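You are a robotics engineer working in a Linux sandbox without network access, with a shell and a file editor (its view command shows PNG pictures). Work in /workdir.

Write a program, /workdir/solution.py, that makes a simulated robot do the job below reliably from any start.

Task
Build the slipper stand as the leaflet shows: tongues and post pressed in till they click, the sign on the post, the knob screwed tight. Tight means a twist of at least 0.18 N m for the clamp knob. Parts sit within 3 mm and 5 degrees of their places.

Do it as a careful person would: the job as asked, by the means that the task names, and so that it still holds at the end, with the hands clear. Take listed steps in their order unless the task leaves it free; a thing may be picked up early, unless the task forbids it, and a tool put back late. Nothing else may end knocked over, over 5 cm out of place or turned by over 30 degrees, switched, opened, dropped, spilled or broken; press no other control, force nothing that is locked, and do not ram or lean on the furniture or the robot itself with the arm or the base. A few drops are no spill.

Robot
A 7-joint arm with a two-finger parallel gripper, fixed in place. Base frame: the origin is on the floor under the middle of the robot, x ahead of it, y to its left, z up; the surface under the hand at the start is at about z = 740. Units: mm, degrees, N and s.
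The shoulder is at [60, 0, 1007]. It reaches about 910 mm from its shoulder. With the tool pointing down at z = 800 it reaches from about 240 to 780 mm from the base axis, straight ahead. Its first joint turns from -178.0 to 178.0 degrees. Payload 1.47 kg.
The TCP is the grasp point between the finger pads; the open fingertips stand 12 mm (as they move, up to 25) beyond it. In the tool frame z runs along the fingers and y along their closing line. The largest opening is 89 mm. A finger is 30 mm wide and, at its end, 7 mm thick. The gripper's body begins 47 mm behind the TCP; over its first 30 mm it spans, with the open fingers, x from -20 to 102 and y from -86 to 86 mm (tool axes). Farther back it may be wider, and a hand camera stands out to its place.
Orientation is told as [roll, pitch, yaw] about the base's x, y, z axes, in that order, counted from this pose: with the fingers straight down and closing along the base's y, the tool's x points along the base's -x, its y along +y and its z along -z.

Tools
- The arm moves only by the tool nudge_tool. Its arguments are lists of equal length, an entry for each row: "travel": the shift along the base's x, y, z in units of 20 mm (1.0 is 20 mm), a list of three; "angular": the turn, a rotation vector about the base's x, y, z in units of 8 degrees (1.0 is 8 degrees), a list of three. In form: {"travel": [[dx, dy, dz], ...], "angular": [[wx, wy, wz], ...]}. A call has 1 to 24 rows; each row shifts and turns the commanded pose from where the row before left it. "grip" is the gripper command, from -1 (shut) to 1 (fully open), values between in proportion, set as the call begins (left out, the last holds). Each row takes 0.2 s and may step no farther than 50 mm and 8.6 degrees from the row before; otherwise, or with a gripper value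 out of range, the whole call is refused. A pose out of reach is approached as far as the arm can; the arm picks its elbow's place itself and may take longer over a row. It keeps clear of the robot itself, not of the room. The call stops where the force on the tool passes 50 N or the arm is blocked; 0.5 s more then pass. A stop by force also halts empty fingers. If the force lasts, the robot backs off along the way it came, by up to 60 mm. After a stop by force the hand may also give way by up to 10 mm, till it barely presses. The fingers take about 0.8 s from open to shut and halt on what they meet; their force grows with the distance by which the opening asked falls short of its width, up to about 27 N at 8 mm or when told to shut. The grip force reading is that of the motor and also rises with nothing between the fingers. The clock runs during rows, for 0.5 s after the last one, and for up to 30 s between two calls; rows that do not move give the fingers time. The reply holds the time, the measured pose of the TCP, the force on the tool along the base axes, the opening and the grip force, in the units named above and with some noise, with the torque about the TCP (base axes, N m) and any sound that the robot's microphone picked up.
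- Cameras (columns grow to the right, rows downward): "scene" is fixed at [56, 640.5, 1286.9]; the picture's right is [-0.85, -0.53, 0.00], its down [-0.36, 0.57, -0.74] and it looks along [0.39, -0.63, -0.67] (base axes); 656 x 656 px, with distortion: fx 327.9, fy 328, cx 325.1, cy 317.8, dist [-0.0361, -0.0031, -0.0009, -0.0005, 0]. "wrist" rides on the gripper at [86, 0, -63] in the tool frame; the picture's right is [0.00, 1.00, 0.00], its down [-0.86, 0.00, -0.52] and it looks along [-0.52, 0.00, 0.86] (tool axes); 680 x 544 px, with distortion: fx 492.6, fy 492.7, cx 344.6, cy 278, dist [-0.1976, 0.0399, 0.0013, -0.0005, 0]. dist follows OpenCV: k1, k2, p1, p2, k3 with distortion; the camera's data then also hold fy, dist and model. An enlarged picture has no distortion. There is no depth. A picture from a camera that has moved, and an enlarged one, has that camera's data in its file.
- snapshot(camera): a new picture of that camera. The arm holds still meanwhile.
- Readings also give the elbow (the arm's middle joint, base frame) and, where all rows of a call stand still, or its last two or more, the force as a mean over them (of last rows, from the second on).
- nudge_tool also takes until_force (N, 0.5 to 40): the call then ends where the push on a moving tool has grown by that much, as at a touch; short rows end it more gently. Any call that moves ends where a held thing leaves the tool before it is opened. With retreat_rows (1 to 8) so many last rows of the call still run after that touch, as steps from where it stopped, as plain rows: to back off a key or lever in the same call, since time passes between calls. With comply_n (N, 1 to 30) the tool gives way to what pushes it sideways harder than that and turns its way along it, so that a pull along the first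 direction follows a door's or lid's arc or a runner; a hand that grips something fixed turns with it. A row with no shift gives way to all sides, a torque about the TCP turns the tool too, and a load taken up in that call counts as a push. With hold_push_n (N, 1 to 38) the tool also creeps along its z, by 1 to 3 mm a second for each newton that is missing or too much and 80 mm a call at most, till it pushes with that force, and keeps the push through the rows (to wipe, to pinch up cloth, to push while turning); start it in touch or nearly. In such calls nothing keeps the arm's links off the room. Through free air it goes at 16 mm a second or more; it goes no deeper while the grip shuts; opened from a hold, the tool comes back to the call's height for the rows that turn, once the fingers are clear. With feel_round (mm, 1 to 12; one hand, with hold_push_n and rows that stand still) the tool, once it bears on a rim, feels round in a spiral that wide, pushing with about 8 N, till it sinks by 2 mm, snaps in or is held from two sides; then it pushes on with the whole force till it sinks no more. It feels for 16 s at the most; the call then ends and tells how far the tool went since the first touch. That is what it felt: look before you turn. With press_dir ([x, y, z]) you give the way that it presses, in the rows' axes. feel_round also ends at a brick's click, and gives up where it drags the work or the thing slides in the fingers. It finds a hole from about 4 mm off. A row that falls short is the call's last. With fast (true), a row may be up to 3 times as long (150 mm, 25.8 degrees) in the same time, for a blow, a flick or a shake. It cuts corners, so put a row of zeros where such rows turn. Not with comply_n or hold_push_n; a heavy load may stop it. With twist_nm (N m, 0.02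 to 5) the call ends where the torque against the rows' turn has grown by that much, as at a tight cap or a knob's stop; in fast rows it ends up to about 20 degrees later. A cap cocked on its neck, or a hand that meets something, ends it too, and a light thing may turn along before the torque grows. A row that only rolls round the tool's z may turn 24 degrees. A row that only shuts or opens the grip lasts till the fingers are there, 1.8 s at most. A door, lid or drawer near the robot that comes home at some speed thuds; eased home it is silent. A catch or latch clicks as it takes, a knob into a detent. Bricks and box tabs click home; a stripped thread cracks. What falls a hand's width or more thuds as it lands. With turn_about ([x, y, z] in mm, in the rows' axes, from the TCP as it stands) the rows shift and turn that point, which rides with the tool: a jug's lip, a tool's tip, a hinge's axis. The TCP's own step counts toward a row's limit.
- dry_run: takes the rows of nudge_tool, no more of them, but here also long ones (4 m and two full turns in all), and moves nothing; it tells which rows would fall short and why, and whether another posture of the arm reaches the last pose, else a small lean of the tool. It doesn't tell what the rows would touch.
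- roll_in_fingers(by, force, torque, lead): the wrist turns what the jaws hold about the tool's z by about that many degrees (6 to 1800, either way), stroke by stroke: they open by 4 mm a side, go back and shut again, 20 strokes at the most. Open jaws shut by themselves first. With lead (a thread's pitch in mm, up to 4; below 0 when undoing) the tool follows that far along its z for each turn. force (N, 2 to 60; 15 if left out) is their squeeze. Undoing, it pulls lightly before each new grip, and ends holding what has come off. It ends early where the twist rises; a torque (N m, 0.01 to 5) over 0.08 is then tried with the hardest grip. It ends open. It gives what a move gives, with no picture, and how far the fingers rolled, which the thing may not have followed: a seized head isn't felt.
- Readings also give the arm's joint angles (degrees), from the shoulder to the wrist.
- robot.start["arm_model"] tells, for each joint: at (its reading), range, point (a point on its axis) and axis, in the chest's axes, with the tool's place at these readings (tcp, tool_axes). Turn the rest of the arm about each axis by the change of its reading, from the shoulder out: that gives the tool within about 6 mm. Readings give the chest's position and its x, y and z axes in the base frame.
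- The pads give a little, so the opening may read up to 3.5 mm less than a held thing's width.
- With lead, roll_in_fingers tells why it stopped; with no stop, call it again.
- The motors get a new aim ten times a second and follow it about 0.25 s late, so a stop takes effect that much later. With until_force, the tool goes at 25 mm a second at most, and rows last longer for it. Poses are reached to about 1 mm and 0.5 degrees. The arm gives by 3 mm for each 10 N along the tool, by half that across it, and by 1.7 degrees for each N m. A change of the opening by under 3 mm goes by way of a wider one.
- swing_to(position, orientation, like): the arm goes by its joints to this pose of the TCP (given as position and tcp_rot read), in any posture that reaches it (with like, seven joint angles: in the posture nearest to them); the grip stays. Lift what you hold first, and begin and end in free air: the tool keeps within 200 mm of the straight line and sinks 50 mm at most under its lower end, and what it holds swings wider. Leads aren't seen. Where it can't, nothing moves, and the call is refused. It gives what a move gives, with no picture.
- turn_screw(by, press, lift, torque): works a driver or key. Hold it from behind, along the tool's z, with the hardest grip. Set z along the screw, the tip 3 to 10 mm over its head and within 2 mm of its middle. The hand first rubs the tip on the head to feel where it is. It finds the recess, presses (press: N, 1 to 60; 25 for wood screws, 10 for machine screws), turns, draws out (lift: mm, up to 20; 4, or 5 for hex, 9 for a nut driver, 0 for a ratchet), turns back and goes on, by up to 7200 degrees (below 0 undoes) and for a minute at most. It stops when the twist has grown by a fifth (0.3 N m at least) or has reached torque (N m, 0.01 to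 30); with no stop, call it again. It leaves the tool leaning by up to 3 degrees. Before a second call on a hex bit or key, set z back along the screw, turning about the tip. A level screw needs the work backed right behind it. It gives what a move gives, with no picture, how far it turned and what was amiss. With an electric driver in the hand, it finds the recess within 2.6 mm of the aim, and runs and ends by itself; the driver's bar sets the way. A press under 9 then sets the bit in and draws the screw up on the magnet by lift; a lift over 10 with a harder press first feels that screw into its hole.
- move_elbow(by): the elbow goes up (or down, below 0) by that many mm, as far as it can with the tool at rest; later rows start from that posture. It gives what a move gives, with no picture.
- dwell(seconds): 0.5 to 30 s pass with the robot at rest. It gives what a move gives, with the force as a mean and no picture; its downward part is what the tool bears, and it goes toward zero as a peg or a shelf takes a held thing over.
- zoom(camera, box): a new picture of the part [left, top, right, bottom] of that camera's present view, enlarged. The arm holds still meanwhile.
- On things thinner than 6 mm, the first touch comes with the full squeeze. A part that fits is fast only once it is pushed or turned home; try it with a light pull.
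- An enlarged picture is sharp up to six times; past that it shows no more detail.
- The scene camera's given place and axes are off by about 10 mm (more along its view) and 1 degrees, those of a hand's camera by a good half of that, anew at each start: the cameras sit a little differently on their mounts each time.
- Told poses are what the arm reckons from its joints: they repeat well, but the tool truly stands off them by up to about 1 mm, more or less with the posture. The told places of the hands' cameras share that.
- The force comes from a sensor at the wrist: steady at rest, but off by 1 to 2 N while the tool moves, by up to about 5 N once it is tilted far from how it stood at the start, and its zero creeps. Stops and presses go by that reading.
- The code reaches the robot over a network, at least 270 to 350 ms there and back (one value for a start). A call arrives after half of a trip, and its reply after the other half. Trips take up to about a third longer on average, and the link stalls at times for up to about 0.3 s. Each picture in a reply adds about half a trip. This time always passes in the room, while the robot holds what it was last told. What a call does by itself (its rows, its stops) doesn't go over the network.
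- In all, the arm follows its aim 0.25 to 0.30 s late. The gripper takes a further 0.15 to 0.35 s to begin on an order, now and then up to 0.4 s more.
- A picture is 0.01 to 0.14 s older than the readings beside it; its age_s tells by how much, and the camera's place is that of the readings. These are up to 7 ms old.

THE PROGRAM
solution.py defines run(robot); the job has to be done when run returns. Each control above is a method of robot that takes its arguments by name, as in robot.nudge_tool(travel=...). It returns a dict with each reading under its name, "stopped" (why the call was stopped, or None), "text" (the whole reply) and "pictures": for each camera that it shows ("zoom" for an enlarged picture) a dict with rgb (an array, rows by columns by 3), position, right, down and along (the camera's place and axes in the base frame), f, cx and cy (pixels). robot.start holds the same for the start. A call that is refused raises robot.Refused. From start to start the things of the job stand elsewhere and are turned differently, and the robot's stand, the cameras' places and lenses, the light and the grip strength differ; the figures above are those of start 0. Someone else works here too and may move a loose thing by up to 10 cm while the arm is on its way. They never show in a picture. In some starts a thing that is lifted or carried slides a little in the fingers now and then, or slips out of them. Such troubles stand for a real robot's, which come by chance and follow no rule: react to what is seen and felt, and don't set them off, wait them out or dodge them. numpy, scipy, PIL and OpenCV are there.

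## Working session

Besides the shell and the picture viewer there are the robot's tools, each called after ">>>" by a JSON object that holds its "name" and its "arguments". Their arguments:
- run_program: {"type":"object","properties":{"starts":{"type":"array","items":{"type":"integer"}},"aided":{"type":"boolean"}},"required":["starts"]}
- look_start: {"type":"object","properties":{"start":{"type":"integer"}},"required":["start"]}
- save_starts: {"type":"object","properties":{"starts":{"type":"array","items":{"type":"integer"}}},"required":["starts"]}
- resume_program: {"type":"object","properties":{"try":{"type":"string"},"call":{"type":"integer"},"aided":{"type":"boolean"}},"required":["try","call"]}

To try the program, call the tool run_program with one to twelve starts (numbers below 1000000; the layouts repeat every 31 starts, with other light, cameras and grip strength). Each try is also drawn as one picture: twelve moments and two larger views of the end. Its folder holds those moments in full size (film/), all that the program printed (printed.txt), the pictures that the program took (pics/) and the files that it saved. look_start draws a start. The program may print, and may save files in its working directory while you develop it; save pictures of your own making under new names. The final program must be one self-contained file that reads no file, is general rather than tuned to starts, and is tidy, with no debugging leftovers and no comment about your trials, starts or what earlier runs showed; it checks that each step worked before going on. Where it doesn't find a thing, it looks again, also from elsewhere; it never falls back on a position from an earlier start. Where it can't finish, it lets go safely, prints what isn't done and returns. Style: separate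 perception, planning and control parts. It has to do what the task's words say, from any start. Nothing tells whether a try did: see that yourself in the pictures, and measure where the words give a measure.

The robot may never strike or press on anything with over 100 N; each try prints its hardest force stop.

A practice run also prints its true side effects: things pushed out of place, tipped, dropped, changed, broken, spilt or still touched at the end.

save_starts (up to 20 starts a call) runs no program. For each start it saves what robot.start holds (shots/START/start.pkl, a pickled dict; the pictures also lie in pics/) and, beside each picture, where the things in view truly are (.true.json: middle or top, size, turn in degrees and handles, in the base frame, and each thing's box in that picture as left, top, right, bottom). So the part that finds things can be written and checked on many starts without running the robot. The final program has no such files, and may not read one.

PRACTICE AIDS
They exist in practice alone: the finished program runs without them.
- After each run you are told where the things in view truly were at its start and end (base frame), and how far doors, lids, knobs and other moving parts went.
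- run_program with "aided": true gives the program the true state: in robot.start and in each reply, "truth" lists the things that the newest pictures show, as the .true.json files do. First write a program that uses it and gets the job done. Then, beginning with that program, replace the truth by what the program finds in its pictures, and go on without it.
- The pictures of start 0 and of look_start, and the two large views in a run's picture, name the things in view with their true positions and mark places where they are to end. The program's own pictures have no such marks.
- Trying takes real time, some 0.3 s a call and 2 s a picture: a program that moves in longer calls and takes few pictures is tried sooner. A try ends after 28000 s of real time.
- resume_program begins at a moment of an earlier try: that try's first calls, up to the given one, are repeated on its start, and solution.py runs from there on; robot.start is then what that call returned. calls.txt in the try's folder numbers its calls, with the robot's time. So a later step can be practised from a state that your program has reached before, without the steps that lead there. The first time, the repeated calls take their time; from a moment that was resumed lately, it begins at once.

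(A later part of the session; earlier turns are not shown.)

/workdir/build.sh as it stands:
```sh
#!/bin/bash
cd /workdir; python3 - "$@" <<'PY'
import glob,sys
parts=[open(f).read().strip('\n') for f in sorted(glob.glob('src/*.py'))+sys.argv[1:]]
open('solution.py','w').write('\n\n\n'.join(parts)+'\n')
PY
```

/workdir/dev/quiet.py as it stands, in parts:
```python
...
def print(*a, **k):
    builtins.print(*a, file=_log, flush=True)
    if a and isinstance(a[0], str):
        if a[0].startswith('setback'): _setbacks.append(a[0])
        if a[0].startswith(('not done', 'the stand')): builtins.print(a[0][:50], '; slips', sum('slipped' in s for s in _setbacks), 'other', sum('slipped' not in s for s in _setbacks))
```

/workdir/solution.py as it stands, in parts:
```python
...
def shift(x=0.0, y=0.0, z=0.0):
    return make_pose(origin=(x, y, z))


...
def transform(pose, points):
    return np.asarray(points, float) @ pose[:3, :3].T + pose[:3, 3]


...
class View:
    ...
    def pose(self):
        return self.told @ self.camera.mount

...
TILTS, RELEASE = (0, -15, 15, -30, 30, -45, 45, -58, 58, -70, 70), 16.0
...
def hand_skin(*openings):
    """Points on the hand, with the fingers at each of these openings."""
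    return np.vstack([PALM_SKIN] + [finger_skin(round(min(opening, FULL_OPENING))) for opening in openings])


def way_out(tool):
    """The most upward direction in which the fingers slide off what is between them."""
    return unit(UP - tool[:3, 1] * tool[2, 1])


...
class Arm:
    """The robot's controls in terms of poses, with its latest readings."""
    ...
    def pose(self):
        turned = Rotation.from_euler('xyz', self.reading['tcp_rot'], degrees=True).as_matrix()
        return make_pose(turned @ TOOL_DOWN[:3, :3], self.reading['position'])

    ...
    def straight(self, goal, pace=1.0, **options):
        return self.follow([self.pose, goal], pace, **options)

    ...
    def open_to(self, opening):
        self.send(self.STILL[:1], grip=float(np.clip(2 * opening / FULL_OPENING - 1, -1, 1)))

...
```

View /workdir/pics/a.png

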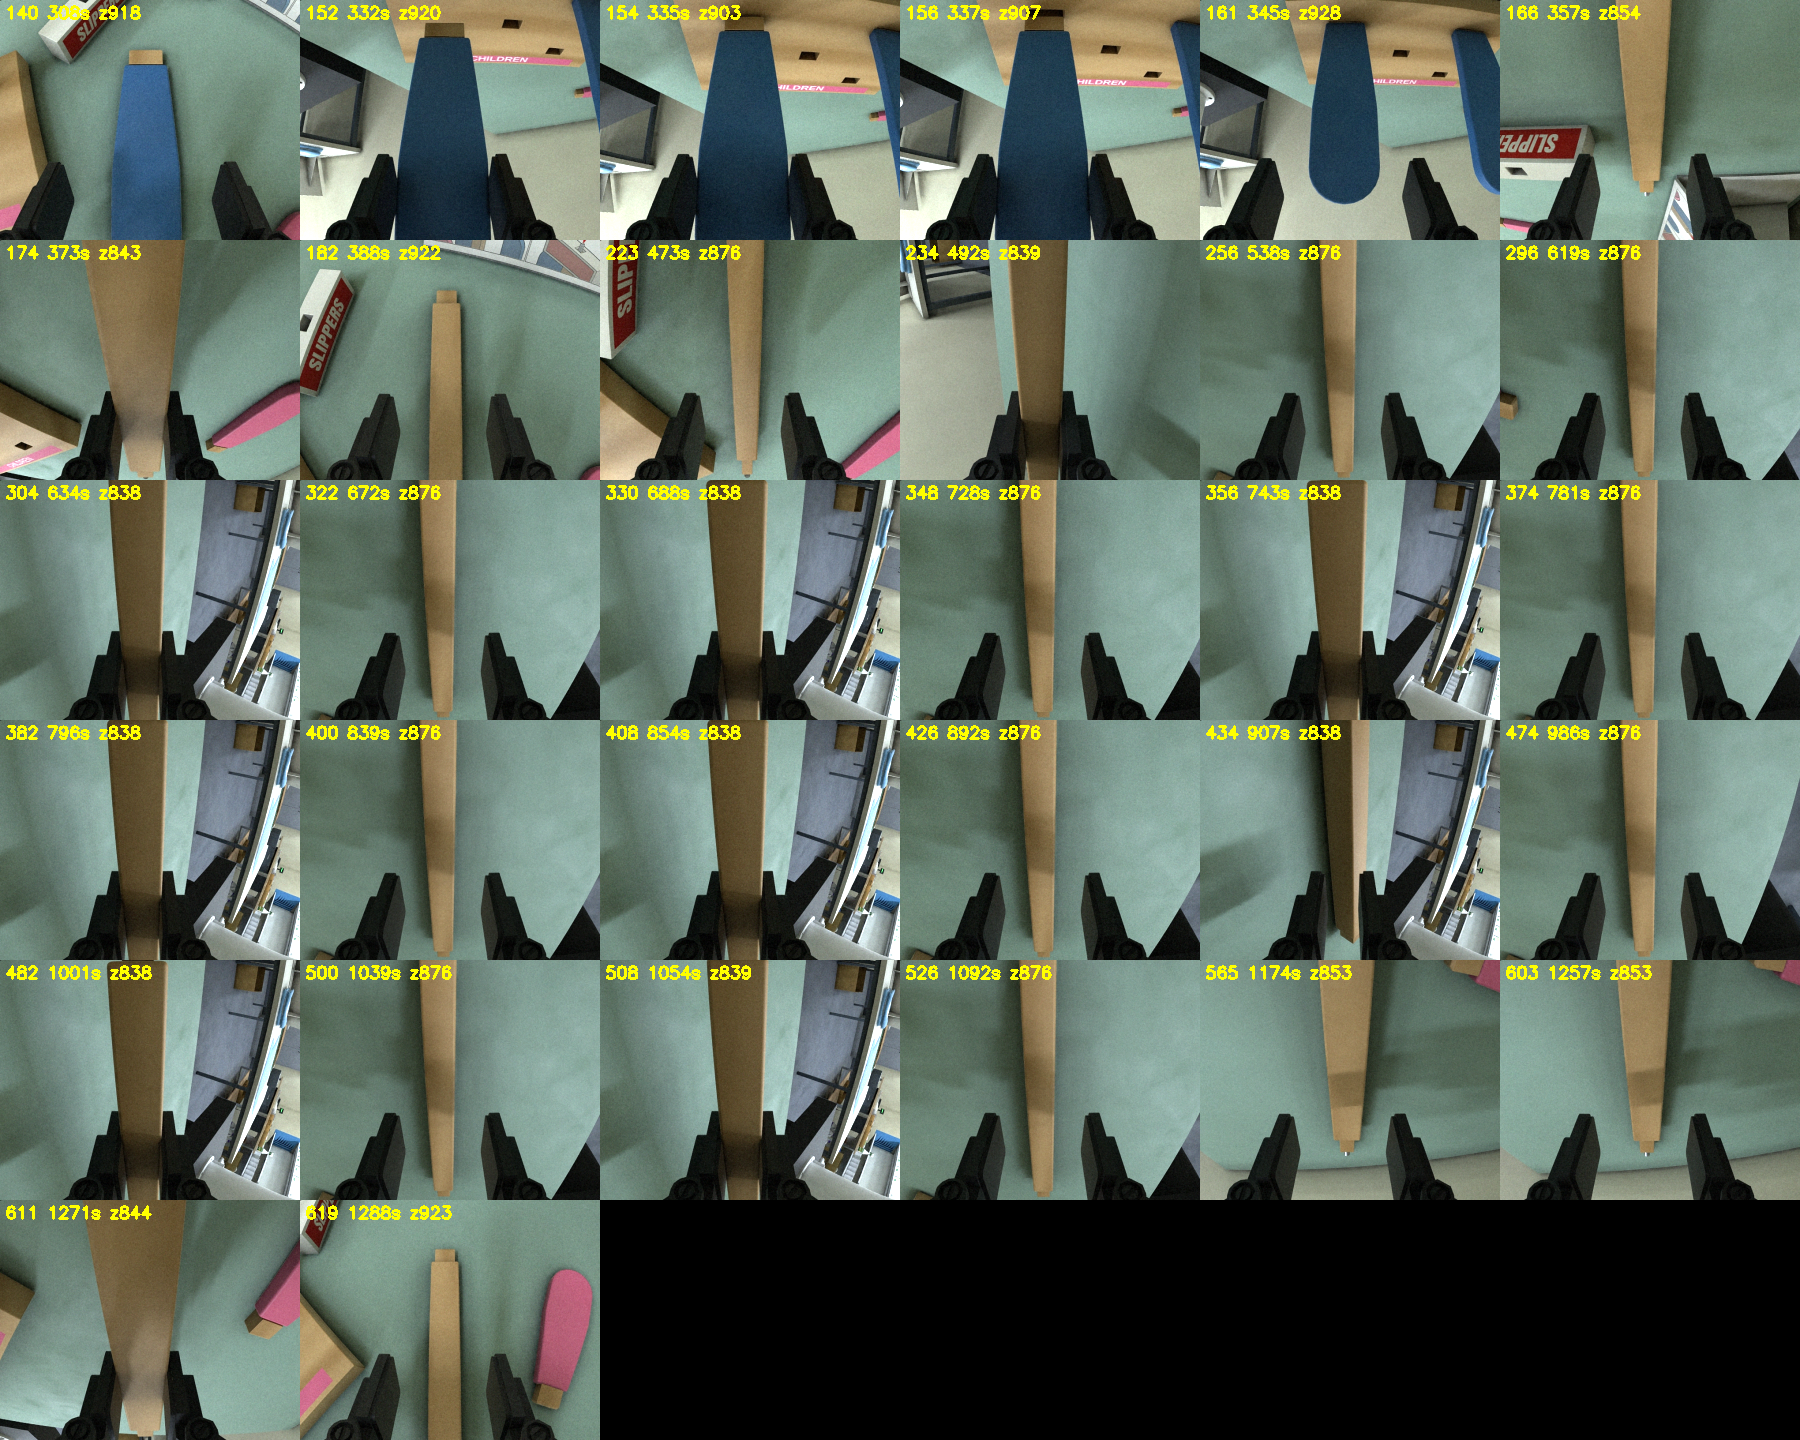

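```bash
cd /workdir && sed -n 95,255p src/10_models.py
```

```text
class Solid:
    """A convex piece with points along its edges and the two face normals at each."""

    def __init__(self, corners, paints=(), bevel=0.0, spacing=3.0):
        self.corners, self.paints, self.bevel = corners, paints, bevel
        hull = ConvexHull(corners)
        self.planes = np.unique(hull.equations.round(6), axis=0)
        rows = []
        for face, neighbours in enumerate(hull.neighbors):
            for other in neighbours[neighbours > face]:
                normals = hull.equations[[face, other], :3]
                if normals[0] @ normals[1] < 0.9999:
                    start, end = corners[np.intersect1d(hull.simplices[face], hull.simplices[other])]
                    rows += [[point, unit(end - start), *normals] for point in spread(start, end, spacing)]
        self.edges = np.array(rows)

    def outline(self, eye):
        """Points of the silhouette as seen from eye, with their outward normals."""
        point, along, left, right = self.edges.transpose(1, 0, 2)
        sight = eye - point
        keep = (sight * left).sum(1) * (sight * right).sum(1) < 0
        corner = ((left + right) / (1 + (left * right).sum(1))[:, None])[keep]
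        out = unit(np.cross(along[keep], sight[keep]))
        jut = (out * corner).sum(1, keepdims=True)
        out = out * np.sign(jut)
        return point[keep] - self.bevel * (np.abs(jut) - 1) * out, along[keep], out

    def crossings(self, eye, points, margin=0.0):
        """Where the rays from eye to points enter and leave this piece, grown by margin; 1 is at the points."""
        at_eye = self.planes[:, :3] @ eye + self.planes[:, 3] - margin
        slope = (points - eye) @ self.planes[:, :3].T
        crossing = -at_eye / np.where(np.abs(slope) < 1e-9, 1e-9, slope)
        return np.where(slope < 0, crossing, 0).max(1), np.where(slope >= 0, crossing, np.inf).min(1)

    def hides(self, eye, points, margin):
        enters, leaves = self.crossings(eye, points, margin)
        return enters < np.minimum(leaves, 1)


class Mark:
    """A rectangle on a face that looks along +-z or +-y: a socket's mouth or a label."""

    def __init__(self, centre, size, normal, paints):
        self.paints, self.normal = paints, np.array(normal, float)
        first = np.array([1.0, 0.0, 0.0])
        second = np.cross(self.normal, first)
        self.corners = np.array([np.add(centre, a * first * size[0] / 2 + b * second * size[1] / 2)
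                                 for a, b in ((-1, -1), (1, -1), (1, 1), (-1, 1))])
        rows = []
        for start, end in zip(self.corners, np.roll(self.corners, -1, axis=0)):
            along = unit(end - start)
            rows += [[point, along, np.cross(along, self.normal)]
                     for point in spread(start + along, end - along, 2.0 if max(size) < 50 else 4.0)]
        self.edges = np.array(rows)

    def outline(self, eye):
        sight = unit(eye - self.corners.mean(0))
        return self.edges[:len(self.edges) if sight @ self.normal > 0.2 else 0].transpose(1, 0, 2)


class Shape:
    """A part. Its x runs across it and its z points up once it is mounted.

    It looks alike when turned about z by period. Its rests are the ways to lay it down: the first is the
    one it is mounted from, and each of the others is a step away from an earlier one. Its inks are the
    paints that it has on its marks alone.
    """

    def __init__(self, name, solids, rests, marks=(), inks=(), period=180):
        self.name, self.solids, self.marks, self.inks = name, solids, marks, inks
        self.paints = solids[0].paints
        self.corners = np.vstack([solid.corners for solid in solids])
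        self.size = np.ptp(self.corners, axis=0)
        self.middle = self.corners.min(0) + self.size / 2
        self.edge_points = np.vstack([solid.edges[:, 0] for solid in solids])
        self.skin = np.vstack([self.corners, self.edge_points[::3]])
        self.rests, self.alike = rests, [turn('z', angle) for angle in range(0, 360, period)]


def tongue_shape(name, paint, length, width, tenon):
    radius, foot = width / 2, tenon / 2 + 4
    half = [(foot, TENON), (radius, TENON + 0.55 * (length - TENON))]
    half += [(radius * np.cos(a), length - radius + radius * np.sin(a)) for a in np.radians(range(0, 91, 15))]
    blade = np.unique(np.round([[side * x, y, z] for x, z in half for side in (-1, 1) for y in (-6, 6)], 6), axis=0)
    solids = [Solid(blade, (paint,), 1.2), Solid(box(tenon, 12, (0, TENON)), (WOOD,), 1.2, 2.0)]
    return Shape(name, solids, rests=(FLAT, *TOPPLING, ON_EDGE))


TENON = 16.0
UPRIGHT, INVERTED, FLAT, ON_EDGE = np.eye(4), turn('x', 180), turn('x', -90), turn('y', 90)
TOPPLING = [FLAT @ turn('z', lean) for lean in (38, -38)]

LONG_SOCKETS = [(-66.0, 42.0), (66.0, 42.0)]
SHORT_SOCKETS = [(-66.0, -42.0), (66.0, -42.0)]
BASE = Shape('base', [Solid(box(240, 150, (-26, 0)), (WOOD, PINK), 1.2, 5.0)], rests=(UPRIGHT,), marks=[
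    Mark((0, -64, 0), (200, 14), UP, (PINK, WHITE)),
    Mark((0, 0, -0.5), (18.8, 12.8), UP, (DARK,)),
    *[Mark((x, y, -0.5), (30.8, 12.8), UP, (DARK,)) for x, y in LONG_SOCKETS],
    *[Mark((x, y, -0.5), (20.8, 12.8), UP, (DARK,)) for x, y in SHORT_SOCKETS]])
LONG = tongue_shape('long tongue', BLUE, 181.0, 52.0, 30.0)
SHORT = tongue_shape('short tongue', PINK, 131.0, 44.0, 20.0)
POST = Shape('post', rests=(FLAT, *TOPPLING, ON_EDGE), solids=[
    Solid(box(24, 18, (TENON, 206)), (WOOD,), 1.2),
    Solid(box(18, 12, (0, TENON)), (WOOD,), 1.2, 2.0),
    Solid(box(14, 10, (206, 239)), (WOOD,), 0.3, 2.0),
    Solid(prism(2.9, (239, 253), 12))])
SIGN = Shape('sign', rests=(UPRIGHT, ON_EDGE, FLAT, INVERTED), inks=(RED, PINK),
             solids=[Solid(box(110, 24, (0, 36)), (WHITE, GREY, RED, PINK), 1.0)],
             marks=[Mark((0, 0, 35.5), (15, 11), UP, (DARK,)), Mark((0, 0, 0.5), (15, 11), -UP, (DARK,)),
                    Mark((0, 12, 18), (110, 36), Y, ()), Mark((0, -12, 18), (110, 36), -Y, ())])
KNOB = Shape('knob', rests=(UPRIGHT, FLAT, INVERTED), period=30, solids=[
    Solid(np.vstack([prism(15.4, (15.5, 26.5), 12), prism(13.9, (14, 28), 12)]), (DARK, GREY), 0.0, 2.0),
    Solid(prism(11.0, (0, 14), 24), (DARK, GREY), 1.2, 2.0)])

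ORDER, PLUGS = (LONG, LONG, POST, SHORT, SHORT, SIGN, KNOB), (LONG, POST, SHORT)
SIGN_ON_POST, KNOB_ON_POST = shift(z=206), shift(z=242)
SEATS = [shift(x, y, -TENON) for x, y in (*LONG_SOCKETS, (0, 0), *SHORT_SOCKETS)]
SEATS += [SEATS[2] @ SIGN_ON_POST, SEATS[2] @ KNOB_ON_POST]
THREAD_LENGTH, THREAD_PITCH, TIGHT = 6.0, 1.0, 0.25


def resting(shape, rest, level):
    """The shape in one of its rests, its middle over the origin and its length along x."""
    spans = np.ptp(transform(rest, shape.corners), axis=0)
    pose = turn('z', 90 if spans[1] > spans[0] + 5 else 0) @ rest
    middle = transform(pose, shape.middle)
    return shift(-middle[0], -middle[1], level - transform(pose, shape.corners)[:, 2].min()) @ pose


def laid_flat(shape, pose, level):
    """The pose that a part settles into when it is let go at this pose."""
    down = max((turned[:3, :3] @ nearest_axis(-turned[2, :3]) for turned in pose @ np.array(shape.alike)), key=lambda d: -d[2])
    pose = twist(np.r_[0, 0, 0, Rotation.align_vectors([-UP], [down])[0].as_rotvec()], transform(pose, shape.middle)) @ pose
    return shift(z=level - transform(pose, shape.corners)[:, 2].min()) @ pose


# ======================================================================================
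# The hand
# ======================================================================================

FULL_OPENING = 88.8
CAMERA_IN_TOOL = make_pose(np.column_stack([[0, 1, 0], [-0.8557, 0, -0.5175], [-0.5175, 0, 0.8557]]), (86, 0, -63))


def fingertip(opening):
    """How far the fingertips stand beyond the TCP: they swing out as they shut."""
    return np.sqrt(55.0 ** 2 - (opening / 2 - 9) ** 2) - 29.9


def finger_boxes(opening):
    """Both fingers, from tip to knuckle, as boxes in the tool frame."""
    steps = [(30, 0, 7, 0, 16), (30, 0, 14, 16, 36), (28, -1, 23, 36, 52), (16, 5, 34, 48, 62), (14, 10, 43, 60, 92)]
    tip, half = fingertip(opening), opening / 2
    return [box(width, (side * (half + inner), side * (half + outer)), (tip - high, tip - low))
            for side in (-1, 1) for width, inner, outer, low, high in steps]


def palm_boxes():
    """The gripper's body, the box on its back and the camera with its bracket."""
    return [box(44, 100, (-75, -47)), box(60, 108, (-110, -75)), box(78, 108, (-155, -110)),
            box((-60, -30), 42, (-130, -78)), box((72, 112), 32, (-92, -52)), box((35, 85), 14, (-128, -82))]
```

```bash
cd /workdir && sed -n 268,342p src/40_planning.py; cat dev/hooks.py; cat dev/quiet.py; cat dev/log.sh dev/ev.sh
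```

```text
            kept.append(grip)
    return kept[:6]


# A part is taken with a grip; to be regripped it is laid at spot, with the arm at joints.
Move = collections.namedtuple('Move', 'part grip spot joints cost')
# The shut hand goes from start along way, pressing on a part's top to drag it or else pushing it from behind.
Stroke = collections.namedtuple('Stroke', 'part start way pressing joints cost')


@functools.cache
def shut_hands():
    """Tool poses at all slants, the steepest first, with the lowest bit of the shut fingertips at the origin."""
    slants = [np.eye(4)] + [turn('z', azimuth) @ turn('y', slant) for slant in (18, 34, 48, 60, 70) for azimuth in range(0, 360, 20)]
    poses = np.array([slant @ turn('z', spin) @ TOOL_DOWN for slant in slants for spin in range(0, 360, 45)])
    for pose in poses:
        tips = transform(pose, box(30, 14, (fingertip(0), fingertip(0))))
        pose[:3, 3] = -tips[tips[:, 2] < tips[:, 2].min() + 1].mean(0)
    return poses


class Planner:
    """Chooses postures, grips, spots and paths that keep clear of all that is known."""

    def __init__(self, kinematics, world):
        self.kinematics, self.world = kinematics, world
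        self.shunned = []

    def obstacles(self, but=(), sideways=2.0, above=0.2, slack=0.0):
        return Obstacles(self.world, but, sideways, above, slack)

    def failures(self, tool):
        """How often a pose of the tool like this one has come to nothing."""
        return sum(np.less(gap(tool, failed), (12, 12)).all() for failed in self.shunned)

    def postures(self, poses, obstacles, skin, near=None, leaving=(), back=0.0):
        """Joints and cost for each tool pose; the cost is infinite where the pose is barred.

        The tool must be able to leave it by each of the shifts in leaving, and backwards by back.
        """
        poses = np.array(poses)
        joints, cost = np.zeros((len(poses), 7)), np.full(len(poses), np.inf)
        clear = np.flatnonzero(obstacles.hand_clear(poses, skin))
        if len(clear):
            options, costs = self.kinematics.solutions(poses[clear], near)
            row, column = np.nonzero(np.isfinite(costs))
            if len(row):
                at, held = poses[clear[row]], options[row, column]
                costs[row, column] += np.where(obstacles.arm_clear(at, self.kinematics.forward(held)[1]), 0, np.inf)
                for away in [shift(*way) @ at for way in leaving] + [at @ shift(z=-back)] * bool(back):
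                    there, reached = self.kinematics.converge(away, held, 12, ease=False)
                    worsening = np.maximum(self.kinematics.strain(there) - self.kinematics.strain(held), 0)
                    costs[row, column] += np.where(reached, worsening / 3, np.inf)
            joints[clear], cost[clear] = options[np.arange(len(clear)), costs.argmin(1)], costs.min(1)
        return joints, cost

    def best_seat(self, part, in_hand, opening, near=None):
        """The free seat that suits the arm best for a part held like this: seat, joints and cost."""
        seats = self.world.free_seats(part.shape)
        poses = [self.world.base @ seat @ inverse(in_hand) for seat in seats]
        skin = hand_skin(opening, opening + RELEASE)
        joints, costs = self.postures(poses, self.obstacles([part]), skin, near, leaving=[APPROACH[part.shape] * UP], back=30)
        return seats[costs.argmin()], joints[costs.argmin()], costs.min()

    def final_grips(self, part):
        """The mounting grips with which a seat can be reached."""
        grips = mounting_grips(part.shape)
        if part.shape in PLUGS:
            for grip in grips:
                grip.cost += self.best_seat(part, inverse(grip.pose), grip.width)[2]
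        return [grip for grip in grips if np.isfinite(grip.cost)]

    def _clear_grips(self, part, grips, obstacles):
        """The grips for which the hand has room, cheapest first, each opened as wide as there is room for."""
        for grip in sorted(grips, key=lambda grip: grip.cost):
import pickle, time as _time, functools
np.set_printoptions(suppress=True, precision=2, linewidth=200)
_B = {}
def _brief(o):
    keep = [l for l in o['text'].split('\n') if not l.startswith(('chest', 'elbow', 'joints allow', 'force' if 'mean force' in o else '$', 'grasp_force' if o['gripper_width'] > 60 else '$', '$' if _B.get('knob') else 'moment'))]
    return ' '.join(keep).replace('mean force','mf').replace('grasp_force','g').replace('position: ', '').replace('tcp_rot: ', '').replace('gripper_width', 'w').replace('joint angles', 'q').replace('; the commanded pose now lies on the row\'s line, as far along as the tool got','').replace('the force on the tool changed by as much as was asked','touch')
class _Spy:
    def __init__(s, r): s._r = r; s.start = r.start; s.Refused = r.Refused; s.n = 0
    def __getattr__(s, name):
        def call(**kw):
            try: o = getattr(s._r, name)(**kw)
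            except s.Refused as e: print('   REFUSED', name, kw if name == 'swing_to' else '', e); raise
            s.n += 1
            opts = {k: v for k, v in kw.items() if k not in ('travel', 'angular', 'camera', 'position', 'orientation', 'like')}
            if name == 'snapshot':
                b = _B.get('b'); print(f'   #{s.n} snap'); _B.setdefault('truths', []).append(o.get('truth'))
                if b: pickle.dump(dict(pic=o['pictures']['wrist'], pos=b.arm.reading['position'], rot=b.arm.reading['tcp_rot'], w=b.arm.reading['gripper_width'], mount=b.camera.mount, tint=b.camera.table_tint,
                    base=b.world.base, level=b.world.level, things=[(sh.name, p) for sh, p in b.world.things()], parts=[(p.pose, p.seat) for p in b.world.parts], held=b.held and b.held.shape.name, in_hand=b.in_hand, truth=o.get('truth')), open(f'v{s.n:03d}.pkl', 'wb'))
            else:
                print(f'   #{s.n} {name[:5]}{len(kw.get("travel", ()))}', opts or '', _brief(o), 'STOPPED' if o['stopped'] else '')
            return o
        return call
_fit_pose = fit_pose
def _trace(cls, name, show=None):
    f = getattr(cls, name)
    @functools.wraps(f)
    def g(self, *a, **k):
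        t = _time.process_time(); r = f(self, *a, **k)
        print(f'  {name} {_time.process_time()-t:.1f}s', show(self, r, *a) if show else '')
        return r
    setattr(cls, name, g)
def _p(M): return None if M is None else np.r_[M[:3, 3], Rotation.from_matrix(M[:3, :3]).as_rotvec(degrees=True)].round(2)
def _parts(b, *a): return [(p.shape.name, None if p.pose is None else (transform(p.pose, p.shape.middle).round(1).tolist(), p.pose[2, :3].round().tolist())) for p in b.world.parts if p.seat is None]
_trace(Builder, 'find_parts', _parts)
_trace(Builder, 'get_bearings', lambda b, r: (_p(b.camera.mount), _p(b.world.base)))
_trace(Builder, 'inspect', lambda b, r, part, place: (part.shape.name, place.round(), r, _p(b.world.pose_of(part)), None if b.world.pose_of(part) is None else transform(b.world.pose_of(part), part.shape.middle).round(1)))
_trace(Builder, 'survey', lambda b, r: [p.shape.name for p in b.world.parts if p is not b.held and b.world.pose_of(p) is None])
_trace(Planner, 'clearing', lambda s, r, *a: r and r.part.shape.name)
_trace(Planner, 'taking', lambda s, r, *a: r and (_p(r.grip.pose), r.grip.opening, round(r.cost, 2), _p(r.spot)))
def fit_pose(shape, guess, views, freedom, others=(), reach=5.0, axes=np.eye(3), about=None):
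    import sys
    r = _fit_pose(shape, guess, views, freedom, others, reach, axes, about); who = sys._getframe(1).f_code.co_name
    if who not in ('detect', '<listcomp>', 'calibrate', 'best_pose'):
        print(f'  fit {who} {shape.name} d', _p(inverse(guess) @ r.pose), f'seen {r.seen:.2f} agree {r.agreement:.2f}')
    return r
_init = Builder.__init__
def _new_init(self, robot):
    _init(self, _Spy(robot)); _B['b'] = self; self.first = robot.start
Builder.__init__ = _new_init

def save_state(b):
    pickle.dump(dict(mount=b.camera.mount, tint=b.camera.table_tint, cells=b.world.cells, clutter=b.world.clutter, base=b.world.base, level=b.world.level,
        parts=[(p.pose, p.seat) for p in b.world.parts], held=b.held and b.world.parts.index(b.held), in_hand=b.in_hand,
        start={k: v for k, v in b.first.items() if k != 'pictures'}, reading={k: v for k, v in b.arm.reading.items() if k != 'pictures'}), open(f's{b.robot.n:03d}.pkl', 'wb'))
def load_state(robot, path):
    d = pickle.load(open(path, 'rb')); now = robot.start; robot.start = d['start']
    b = Builder(robot); b.arm.reading = now if 'position' in now else d['reading']
    b.camera.mount, b.camera.table_tint, b.world.cells, b.world.base, b.world.level = d['mount'], d['tint'], d['cells'], d['base'], d['level']
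    for p, (pose, seat) in zip(b.world.parts, d['parts']): p.pose, p.seat = pose, seat
    b.world.clutter = d.get('clutter', b.world.blocked()); b.world.oddments = b.world.clutter & ~b.world.large(b.world.clutter)
    b.held = None if d['held'] is None else b.world.parts[d['held']]; b.in_hand = d['in_hand']; b.done = {'finding the kit', 'laying out the parts'}; b.robot.n = int(path[-7:-4])
    return b
def _saving(name):
    f = getattr(Builder, name)
    def g(self, *a, **k):
        print('==', name, getattr(a[0], 'name', '') if a else '', 'at call', self.robot.n); save_state(self)
        return f(self, *a, **k)
    setattr(Builder, name, g)
for _n in ('mount', 'plug', 'hang_sign', 'start_knob', 'tighten', 'recover'): _saving(_n)

_NAMES = {'long tongue': 'long tongue', 'short tongue': 'short tongue', 'post': 'stand post', 'sign': 'sign', 'knob': 'knob'}
_inspect = Builder.inspect
def _checked_inspect(self, part, place, **k):
    _B['truths'] = []; r = _inspect(self, part, place, **k); pose = self.world.pose_of(part)
    at = place if pose is None else transform(pose, part.shape.middle)
    T = [t for tr in _B['truths'] if tr for t in (tr['things'] if isinstance(tr, dict) else tr) if _NAMES[part.shape.name] in t['name']]
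    t = min(T, key=lambda t: np.linalg.norm(np.array(t['centre']) - at), default=None)
    print('  INSPECT', self.robot.n, part.shape.name, r, 'at', at.round(), 'true', t and (t['centre'], t.get('tilt'), round(float(np.linalg.norm(np.array(t['centre']) - at)), 1)),
          'tilt', None if pose is None else round(float(np.degrees(np.arccos(np.clip(pose[2, 2], -1, 1))))), 'up', None if pose is None else pose[2, :3].round(2))
    return r
Builder.inspect = _checked_inspect
import builtins
_log = open('log.txt', 'w'); _setbacks = []
def print(*a, **k):
    builtins.print(*a, file=_log, flush=True)
    if a and isinstance(a[0], str):
        if a[0].startswith('setback'): _setbacks.append(a[0])
        if a[0].startswith(('not done', 'the stand')): builtins.print(a[0][:50], '; slips', sum('slipped' in s for s in _setbacks), 'other', sum('slipped' not in s for s in _setbacks))
#!/bin/bash
# usage: log.sh run_start from to  (call numbers); compact log
d=$(ls -d /workdir/runs/$(printf %03d ${1%%_*})_start*${1#*_} 2>/dev/null | head -1)
awk -v a=$2 -v b=$3 '{ if (match($0,/^   #[0-9]+/)) n=substr($0,5,RLENGTH-4)+0; if (n>=a && n<=b) print }' $(ls $d/log.txt $d/printed.txt 2>/dev/null | head -1) | grep -v ' snap$' | sed -E "s/ +/ /g; s/'//g; s/until_force/uf/; s/stopped in row [0-9]+: touch //; s/ t: [0-9.]+//; s/nudge/n/; s/ g: [0-9.]+//; s/([0-9]\.[0-9]{2})[0-9]+/\1/g" | cut -c1-${4:-190}
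#!/bin/bash
# usage: ev.sh run_start [from to]; events only
d=/workdir/runs/$(printf %03d ${1%%_*})_start${1#*_}
awk -v a=${2:-0} -v b=${3:-99999} '{ if (match($0,/^   #[0-9]+/)) n=substr($0,5,RLENGTH-4)+0; if (n>=a && n<=b) { if ($0 ~ /^setback/) print "[" n "] " $0; else if ($0 ~ /DROP|INSPECT|NOTE/) print } }' $d/log.txt | sed -E "s/ +/ /g; s/setback while [^:]*: //; s/\.0([],])/\1/g; s/\. /  /g; s/ +/ /g; s/ tongue//g; s/ out of the fingers//; s/ None up None//; s/INSPECT/I/; s/survey [0-9.]+s/sv/; s/'//g" | cut -c1-150
```

```bash
cd /workdir && cp solution.py dev/sol_036.py && sed -n 300,311p runs/036_start2043/calls.txt && cat > dev/x_topple.py <<'E'
np.set_printoptions(suppress=True, precision=2, linewidth=200)
def tell(robot, arm, label):
    o = robot.snapshot(camera='wrist'); o2 = robot.snapshot(camera='scene')
    T = [t for x in (o, o2) for t in (x['truth']['things'] if isinstance(x['truth'], dict) else x['truth']) if 'post' in t['name']]
    print(label, arm.pose[:3, 3], 'open', arm.opening, {k: v for k, v in T[0].items() if k not in ('box', 'name')} if T else None)
def run(robot):
    arm = Arm(robot)
    print(arm.pose)
    print('lowest', transform(arm.pose, hand_skin(arm.opening))[:, 2].min(), transform(arm.pose, hand_skin(arm.opening + RELEASE))[:, 2].min())
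    tell(robot, arm, 'held')
    arm.open_to(arm.opening + RELEASE)
    tell(robot, arm, 'opened')
    out = way_out(arm.pose); print('out', out)
    for k in range(5):
        arm.straight(shift(*(6 if k < 4 else 25) * out) @ arm.pose, 0.6)
        tell(robot, arm, f'out{k}')
E
./build.sh dev/x_topple.py
```

```text
300 628.3 s nudge_tool
301 630.8 s swing_to
302 632.3 s swing_to
303 633.5 s swing_to
304 633.8 s snapshot
305 637.3 s nudge_tool
306 639.1 s nudge_tool
307 640.6 s nudge_tool
308 642.5 s nudge_tool
309 645.1 s swing_to
310 645.4 s snapshot
311 647.7 s swing_to
```

>>> {"name": "resume_program", "arguments": {"try": "036_start2043", "call": 306, "aided": true}}

```text
start 2043: the program ran to its end; ended at 657 s after 20 calls; force stops 0; side effects: none; picture: runs/037_start2043/film.png
truly, at the start (base frame, mm): slipper stand base middle [442.0, -110.0, 753.0], turned -34.0 degrees; slipper sign middle [661.0, -137.0, 758.0], turned 5.0 degrees; short tongue middle [553.0, -404.0, 746.0], turned -103.0 degrees; short tongue middle [629.0, 65.0, 746.0], turned -97.0 degrees; long tongue middle [665.0, 150.0, 746.0], turned -96.0 degrees; long tongue middle [666.0, -302.0, 746.0], turned -96.0 degrees; stand post middle [757.0, -96.0, 749.0], turned -177.0 degrees; clamp knob middle [841.0, 32.0, 754.0], turned -81.0 degrees; small nine tile middle [500.0, 255.0, 749.0], turned -78.0 degrees; small two tile middle [575.0, 255.0, 749.0], turned -65.0 degrees
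truly, at the end (base frame, mm): slipper stand base middle [442.0, -110.0, 753.0], turned -34.0 degrees; slipper sign middle [661.0, -137.0, 758.0], turned 5.0 degrees; short tongue middle [553.0, -404.0, 746.0], turned -103.0 degrees; short tongue middle [629.0, 65.0, 746.0], turned -97.0 degrees; long tongue middle [411.0, -38.0, 840.0], turned 147.0 degrees; long tongue middle [520.0, -112.0, 840.0], turned -34.0 degrees; stand post middle [348.0, -410.0, 752.0], turned 161.0 degrees; clamp knob middle [841.0, 32.0, 754.0], turned -81.0 degrees
[[   0.04   -0.62   -0.79  379.6 ]
 [  -1.     -0.02   -0.03 -401.6 ]
 [   0.      0.79   -0.62  774.5 ]
 [   0.      0.      0.      1.  ]]
lowest 746.4387249116185 740.4947568619577
held [ 379.6 -401.6  774.5] open 18.0 {'centre': [363.0, -410.0, 762.0], 'size': [24.0, 18.0, 253.0], 'yaw': -178.0, 'tilt': 90, 'foot_top_z': [746.0, 777.0]}
opened [ 379.5 -401.7  774.8] open 34.1 {'centre': [348.0, -410.0, 752.0], 'size': [24.0, 18.0, 253.0], 'yaw': 161.0, 'tilt': 90, 'foot_top_z': [740.0, 764.0]}
out [0.79 0.03 0.61]
out0 [ 384.1 -401.4  777.9] open 34.1 {'centre': [348.0, -410.0, 752.0], 'size': [24.0, 18.0, 253.0], 'yaw': 161.0, 'tilt': 90, 'foot_top_z': [740.0, 764.0]}
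out1 [ 389.  -401.7  781.6] open 34.1 {'centre': [348.0, -410.0, 752.0], 'size': [24.0, 18.0, 253.0], 'yaw': 161.0, 'tilt': 90, 'foot_top_z': [740.0, 764.0]}
out2 [ 393.8 -401.   785.3] open 34.1 {'centre': [348.0, -410.0, 752.0], 'size': [24.0, 18.0, 253.0], 'yaw': 161.0, 'tilt': 90, 'foot_top_z': [740.0, 764.0]}
out3 [ 398.5 -401.   788.6] open 34.1 {'centre': [348.0, -410.0, 752.0], 'size': [24.0, 18.0, 253.0], 'yaw': 161.0, 'tilt': 90, 'foot_top_z': [740.0, 764.0]}
out4 [ 418.1 -399.9  804.3] open 34.1 {'centre': [348.0, -410.0, 752.0], 'size': [24.0, 18.0, 253.0], 'yaw': 161.0, 'tilt': 90, 'foot_top_z': [740.0, 764.0]}
```

```bash
cd /workdir && python3 - <<'E'
import glob,re
for f in sorted(glob.glob('runs/*/log.txt')):
    s=''
    for l in open(f):
        m=re.match(r"  INSPECT (\d+) post True .* up \[(.*?)\]",l)
        if m:
            u=[abs(float(x)) for x in m[2].split()]
            s+=f" {m[1]}:"+('E' if u[0]>.9 else 'F' if u[1]>.9 else 'U' if u[2]>.9 else '?')
        if 'post slipped' in l: s+=' slip'
    if s: print(f[5:-8],s)
E
sed -n 1,160p src/30_world.py
```

```text
020_start133  slip
021_start155  slip 165:F
021_start162  305:F 407:? 467:F slip 573:F slip 625:F
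021_start165  slip 165:E 191:E 219:E slip 258:E slip 295:F
021_start167  slip 509:E 541:E 569:E 597:E 625:E slip
021_start168  slip 239:E 279:E slip 316:E 349:F
021_start177  slip 248:F
021_start179  slip 278:F slip 314:F
021_start180  102:?
023_start194  slip 198:F
029_start1017  slip 176:F slip 219:E 248:E 280:F
030_start1044  slip 208:F
030_start1047  152:F
033_start2020  slip 197:F
033_start2021  169:F
class Part:
    """One piece of the kit: lying at a pose, held, mounted at a seat on the base, or lost since its last pose."""

    def __init__(self, shape):
        self.shape, self.pose, self.seat, self.last_pose = shape, None, None, None
        self.vain_searches = 0

    def lose(self, last_pose):
        self.pose, self.seat, self.last_pose = None, None, last_pose


class World:
    """What the pictures have shown: the base, the parts, which cells of the table are free, and which were not at first."""

    CELL, CORNER, CELLS = 2.0, np.array([100.0, -860.0]), (480, 860)
    UNSEEN, FREE, HIDDEN, TAKEN = range(4)

    def __init__(self, level):
        self.level = level
        self.base = None
        self.parts = [Part(shape) for shape in ORDER]
        self.cells = np.full(self.CELLS, self.UNSEEN, np.uint8)
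        self.clutter, self.oddments = np.ones((2, *self.CELLS), bool)

    def pose_of(self, part):
        return part.pose if part.seat is None else self.base @ part.seat

    def mounted(self, shape):
        return [part for part in self.parts if part.shape is shape and part.seat is not None]

    def loose(self, shape):
        return [part for part in self.parts if part.shape is shape and part.seat is None]

    def free_seats(self, shape):
        """Where a part of this shape may go, in each of the turns that look alike."""
        if shape in (SIGN, KNOB):
            seats = [post.seat @ (SIGN_ON_POST if shape is SIGN else KNOB_ON_POST) for post in self.mounted(POST)]
        else:
            seats = [seat for seat, owner in zip(SEATS, ORDER)
                     if owner is shape and all(gap(seat, part.seat)[0] > 5 for part in self.mounted(shape))]
        return [seat @ alike for seat in seats for alike in shape.alike]

    def seat_at(self, shape, pose, distance, angle):
        """The free seat that a part at this pose is so near to, or None."""
        for seat in self.free_seats(shape):
            if np.less(gap(self.base @ seat, pose), (distance, angle)).all():
                return seat
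        return None

    def over_base(self, part):
        points = transform(inverse(self.base) @ part.pose, part.shape.skin)
        return (np.abs(points[:, :2]) < BASE.size[:2] / 2).all(1).any()

    def things(self, but=()):
        """Shapes and poses of the base and of all parts whose place is known."""
        known = [(BASE, self.base)] if self.base is not None and BASE not in but else []
        return known + [(part.shape, self.pose_of(part)) for part in self.parts
                        if part not in but and self.pose_of(part) is not None]

    def just_before(self, part):
        """The world as it will be when a part's turn has come, and that part's double in it."""
        later = copy.copy(self)
        later.parts = [copy.copy(other) for other in self.parts]
        double = later.parts[self.parts.index(part)]
        for other, seat in zip(later.parts, SEATS):
            if other is not double and ORDER.index(other.shape) <= ORDER.index(part.shape):
                other.pose, other.seat = None, seat
        return later, double

    def index(self, points):
        cell = ((points[..., :2] - self.CORNER) / self.CELL + 0.5).astype(int)
        return np.clip(cell[..., 0], 0, self.CELLS[0] - 1), np.clip(cell[..., 1], 0, self.CELLS[1] - 1)

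    def map_table(self, views, in_hand=()):
        """A cell is free if any view shows the table there, and taken if they show a strange thing."""
        grid = np.dstack([*(np.indices(self.CELLS) * self.CELL + self.CORNER[:, None, None]),
                          np.full(self.CELLS, self.level)])
        free, strange, hidden = np.zeros((3, *self.CELLS), bool)
        for view in views:
            pixels, depth = view.project(grid)
            sorts = np.where(view.labels == TABLE, self.FREE, self.TAKEN).astype(np.uint8)
            sorts[view.cover(self.things(), 9) & (view.labels != TABLE)] = self.HIDDEN
            sorts[~view.usable | view.cover(in_hand, 25)] = self.UNSEEN
            steep = np.linalg.norm(grid[..., :2] - view.eye[:2], axis=2) < 1.3 * (view.eye[2] - self.level)
            seen = sample(sorts, pixels, cv2.INTER_NEAREST) * (steep & (depth > 20))
            free |= seen == self.FREE
            strange |= seen == self.TAKEN
            hidden |= seen == self.HIDDEN
        strange_wide = cv2.morphologyEx((strange & ~free).astype(np.uint8), cv2.MORPH_OPEN, disc(2)) > 0
        self.cells[(hidden | strange) & (self.cells == self.UNSEEN)] = self.HIDDEN
        self.cells[hidden & grow(self.covered(), 8)] = self.HIDDEN
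        self.cells[strange_wide] = self.TAKEN
        self.cells[free] = self.FREE
        self.clutter &= grow(self.large(self.blocked()), 10) | self.oddments

    def blocked(self):
        return np.isin(self.cells, (self.UNSEEN, self.TAKEN))

    def large(self, cells):
        """Those of the cells that hang together over more ground than a part could cover."""
        _, numbers, stats, _ = cv2.connectedComponentsWithStats(cells.astype(np.uint8), connectivity=4)
        return cells & (stats[:, cv2.CC_STAT_AREA] * self.CELL ** 2 > 12000)[numbers]

    def note_clutter(self):
        """Notes the ground that doesn't belong to the kit; while a part is missing, a small thing may be that part."""
        large = self.large(self.blocked())
        self.oddments = self.blocked() & ~large & all(part.pose is not None for part in self.parts)
        self.clutter = large | self.oddments

    def plan(self, corners):
        """The cells under a convex body."""
        cells, patch = (corners[:, 1::-1] - self.CORNER[::-1]) / self.CELL, np.zeros(self.CELLS, np.uint8)
        return cv2.fillConvexPoly(patch, cv2.convexHull((cells * 8).astype(np.int32)), 1, shift=3) > 0

    def stamp(self, heights, things):
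        """Raises a height map to the tops of things."""
        for shape, pose in things:
            for solid in shape.solids:
                corners, planes = transform(pose, solid.corners), solid.planes @ inverse(pose)
                patch, roofs = np.nonzero(self.plan(corners)), planes[planes[:, 2] > 0.2]
                tops = -((np.transpose(patch) * self.CELL + self.CORNER) @ roofs[:, :2].T + roofs[:, 3]) / roofs[:, 2]
                heights[patch] = np.maximum(heights[patch], tops.min(1, initial=corners[:, 2].max()))
        return heights

    def covered(self, but=()):
        """The cells under the base and the parts."""
        return self.stamp(np.zeros(self.CELLS, np.float32), self.things(but)) > 0

    def ground(self):
        """The top of what a fallen part can lie on: the table, the base with its sockets and the other loose parts."""
        things = self.things(but=[part for part in self.parts if part.seat is not None])
        ground = self.stamp(np.full(self.CELLS, self.level, np.float32), things)
        for socket in BASE.marks[1:]:
            ground[self.plan(transform(self.base, socket.corners))] = self.base[2, 3] - TENON
        return cv2.erode(ground, disc(1))

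    def heights(self, but=()):
        """The top of whatever stands on each cell.

        Small strange things count as low. Large clutter and unseen ground count as rising steeply away
        from the robot, as a leaning leaflet does; beside the table's ends they count as walls.
        """
        blocked = self.blocked()
        large, rows = self.large(blocked & self.clutter), np.arange(self.CELLS[0])[:, None]
        open_ground = cv2.morphologyEx((~large).astype(np.uint8), cv2.MORPH_OPEN, disc(5)) > 0
        last_open = np.maximum.accumulate(np.where(open_ground, rows, -1), axis=0)
        rise = np.where(large & (last_open >= 0), 1.6 * self.CELL * (rows - last_open), 0)
        rise[:, ~open_ground.any(0)] = 2000
        return self.stamp((self.level + blocked * 30 + rise).astype(np.float32), self.things(but))

    def room(self, but=()):
        """For each cell, how far it lies within bare table; below zero, how far outside."""
        bare = ~(self.covered(but) | self.blocked())
        within, outside = (cv2.distanceTransform(cells.astype(np.uint8), cv2.DIST_L2, 5) for cells in (bare, ~bare))
        return (within - outside) * self.CELL
```

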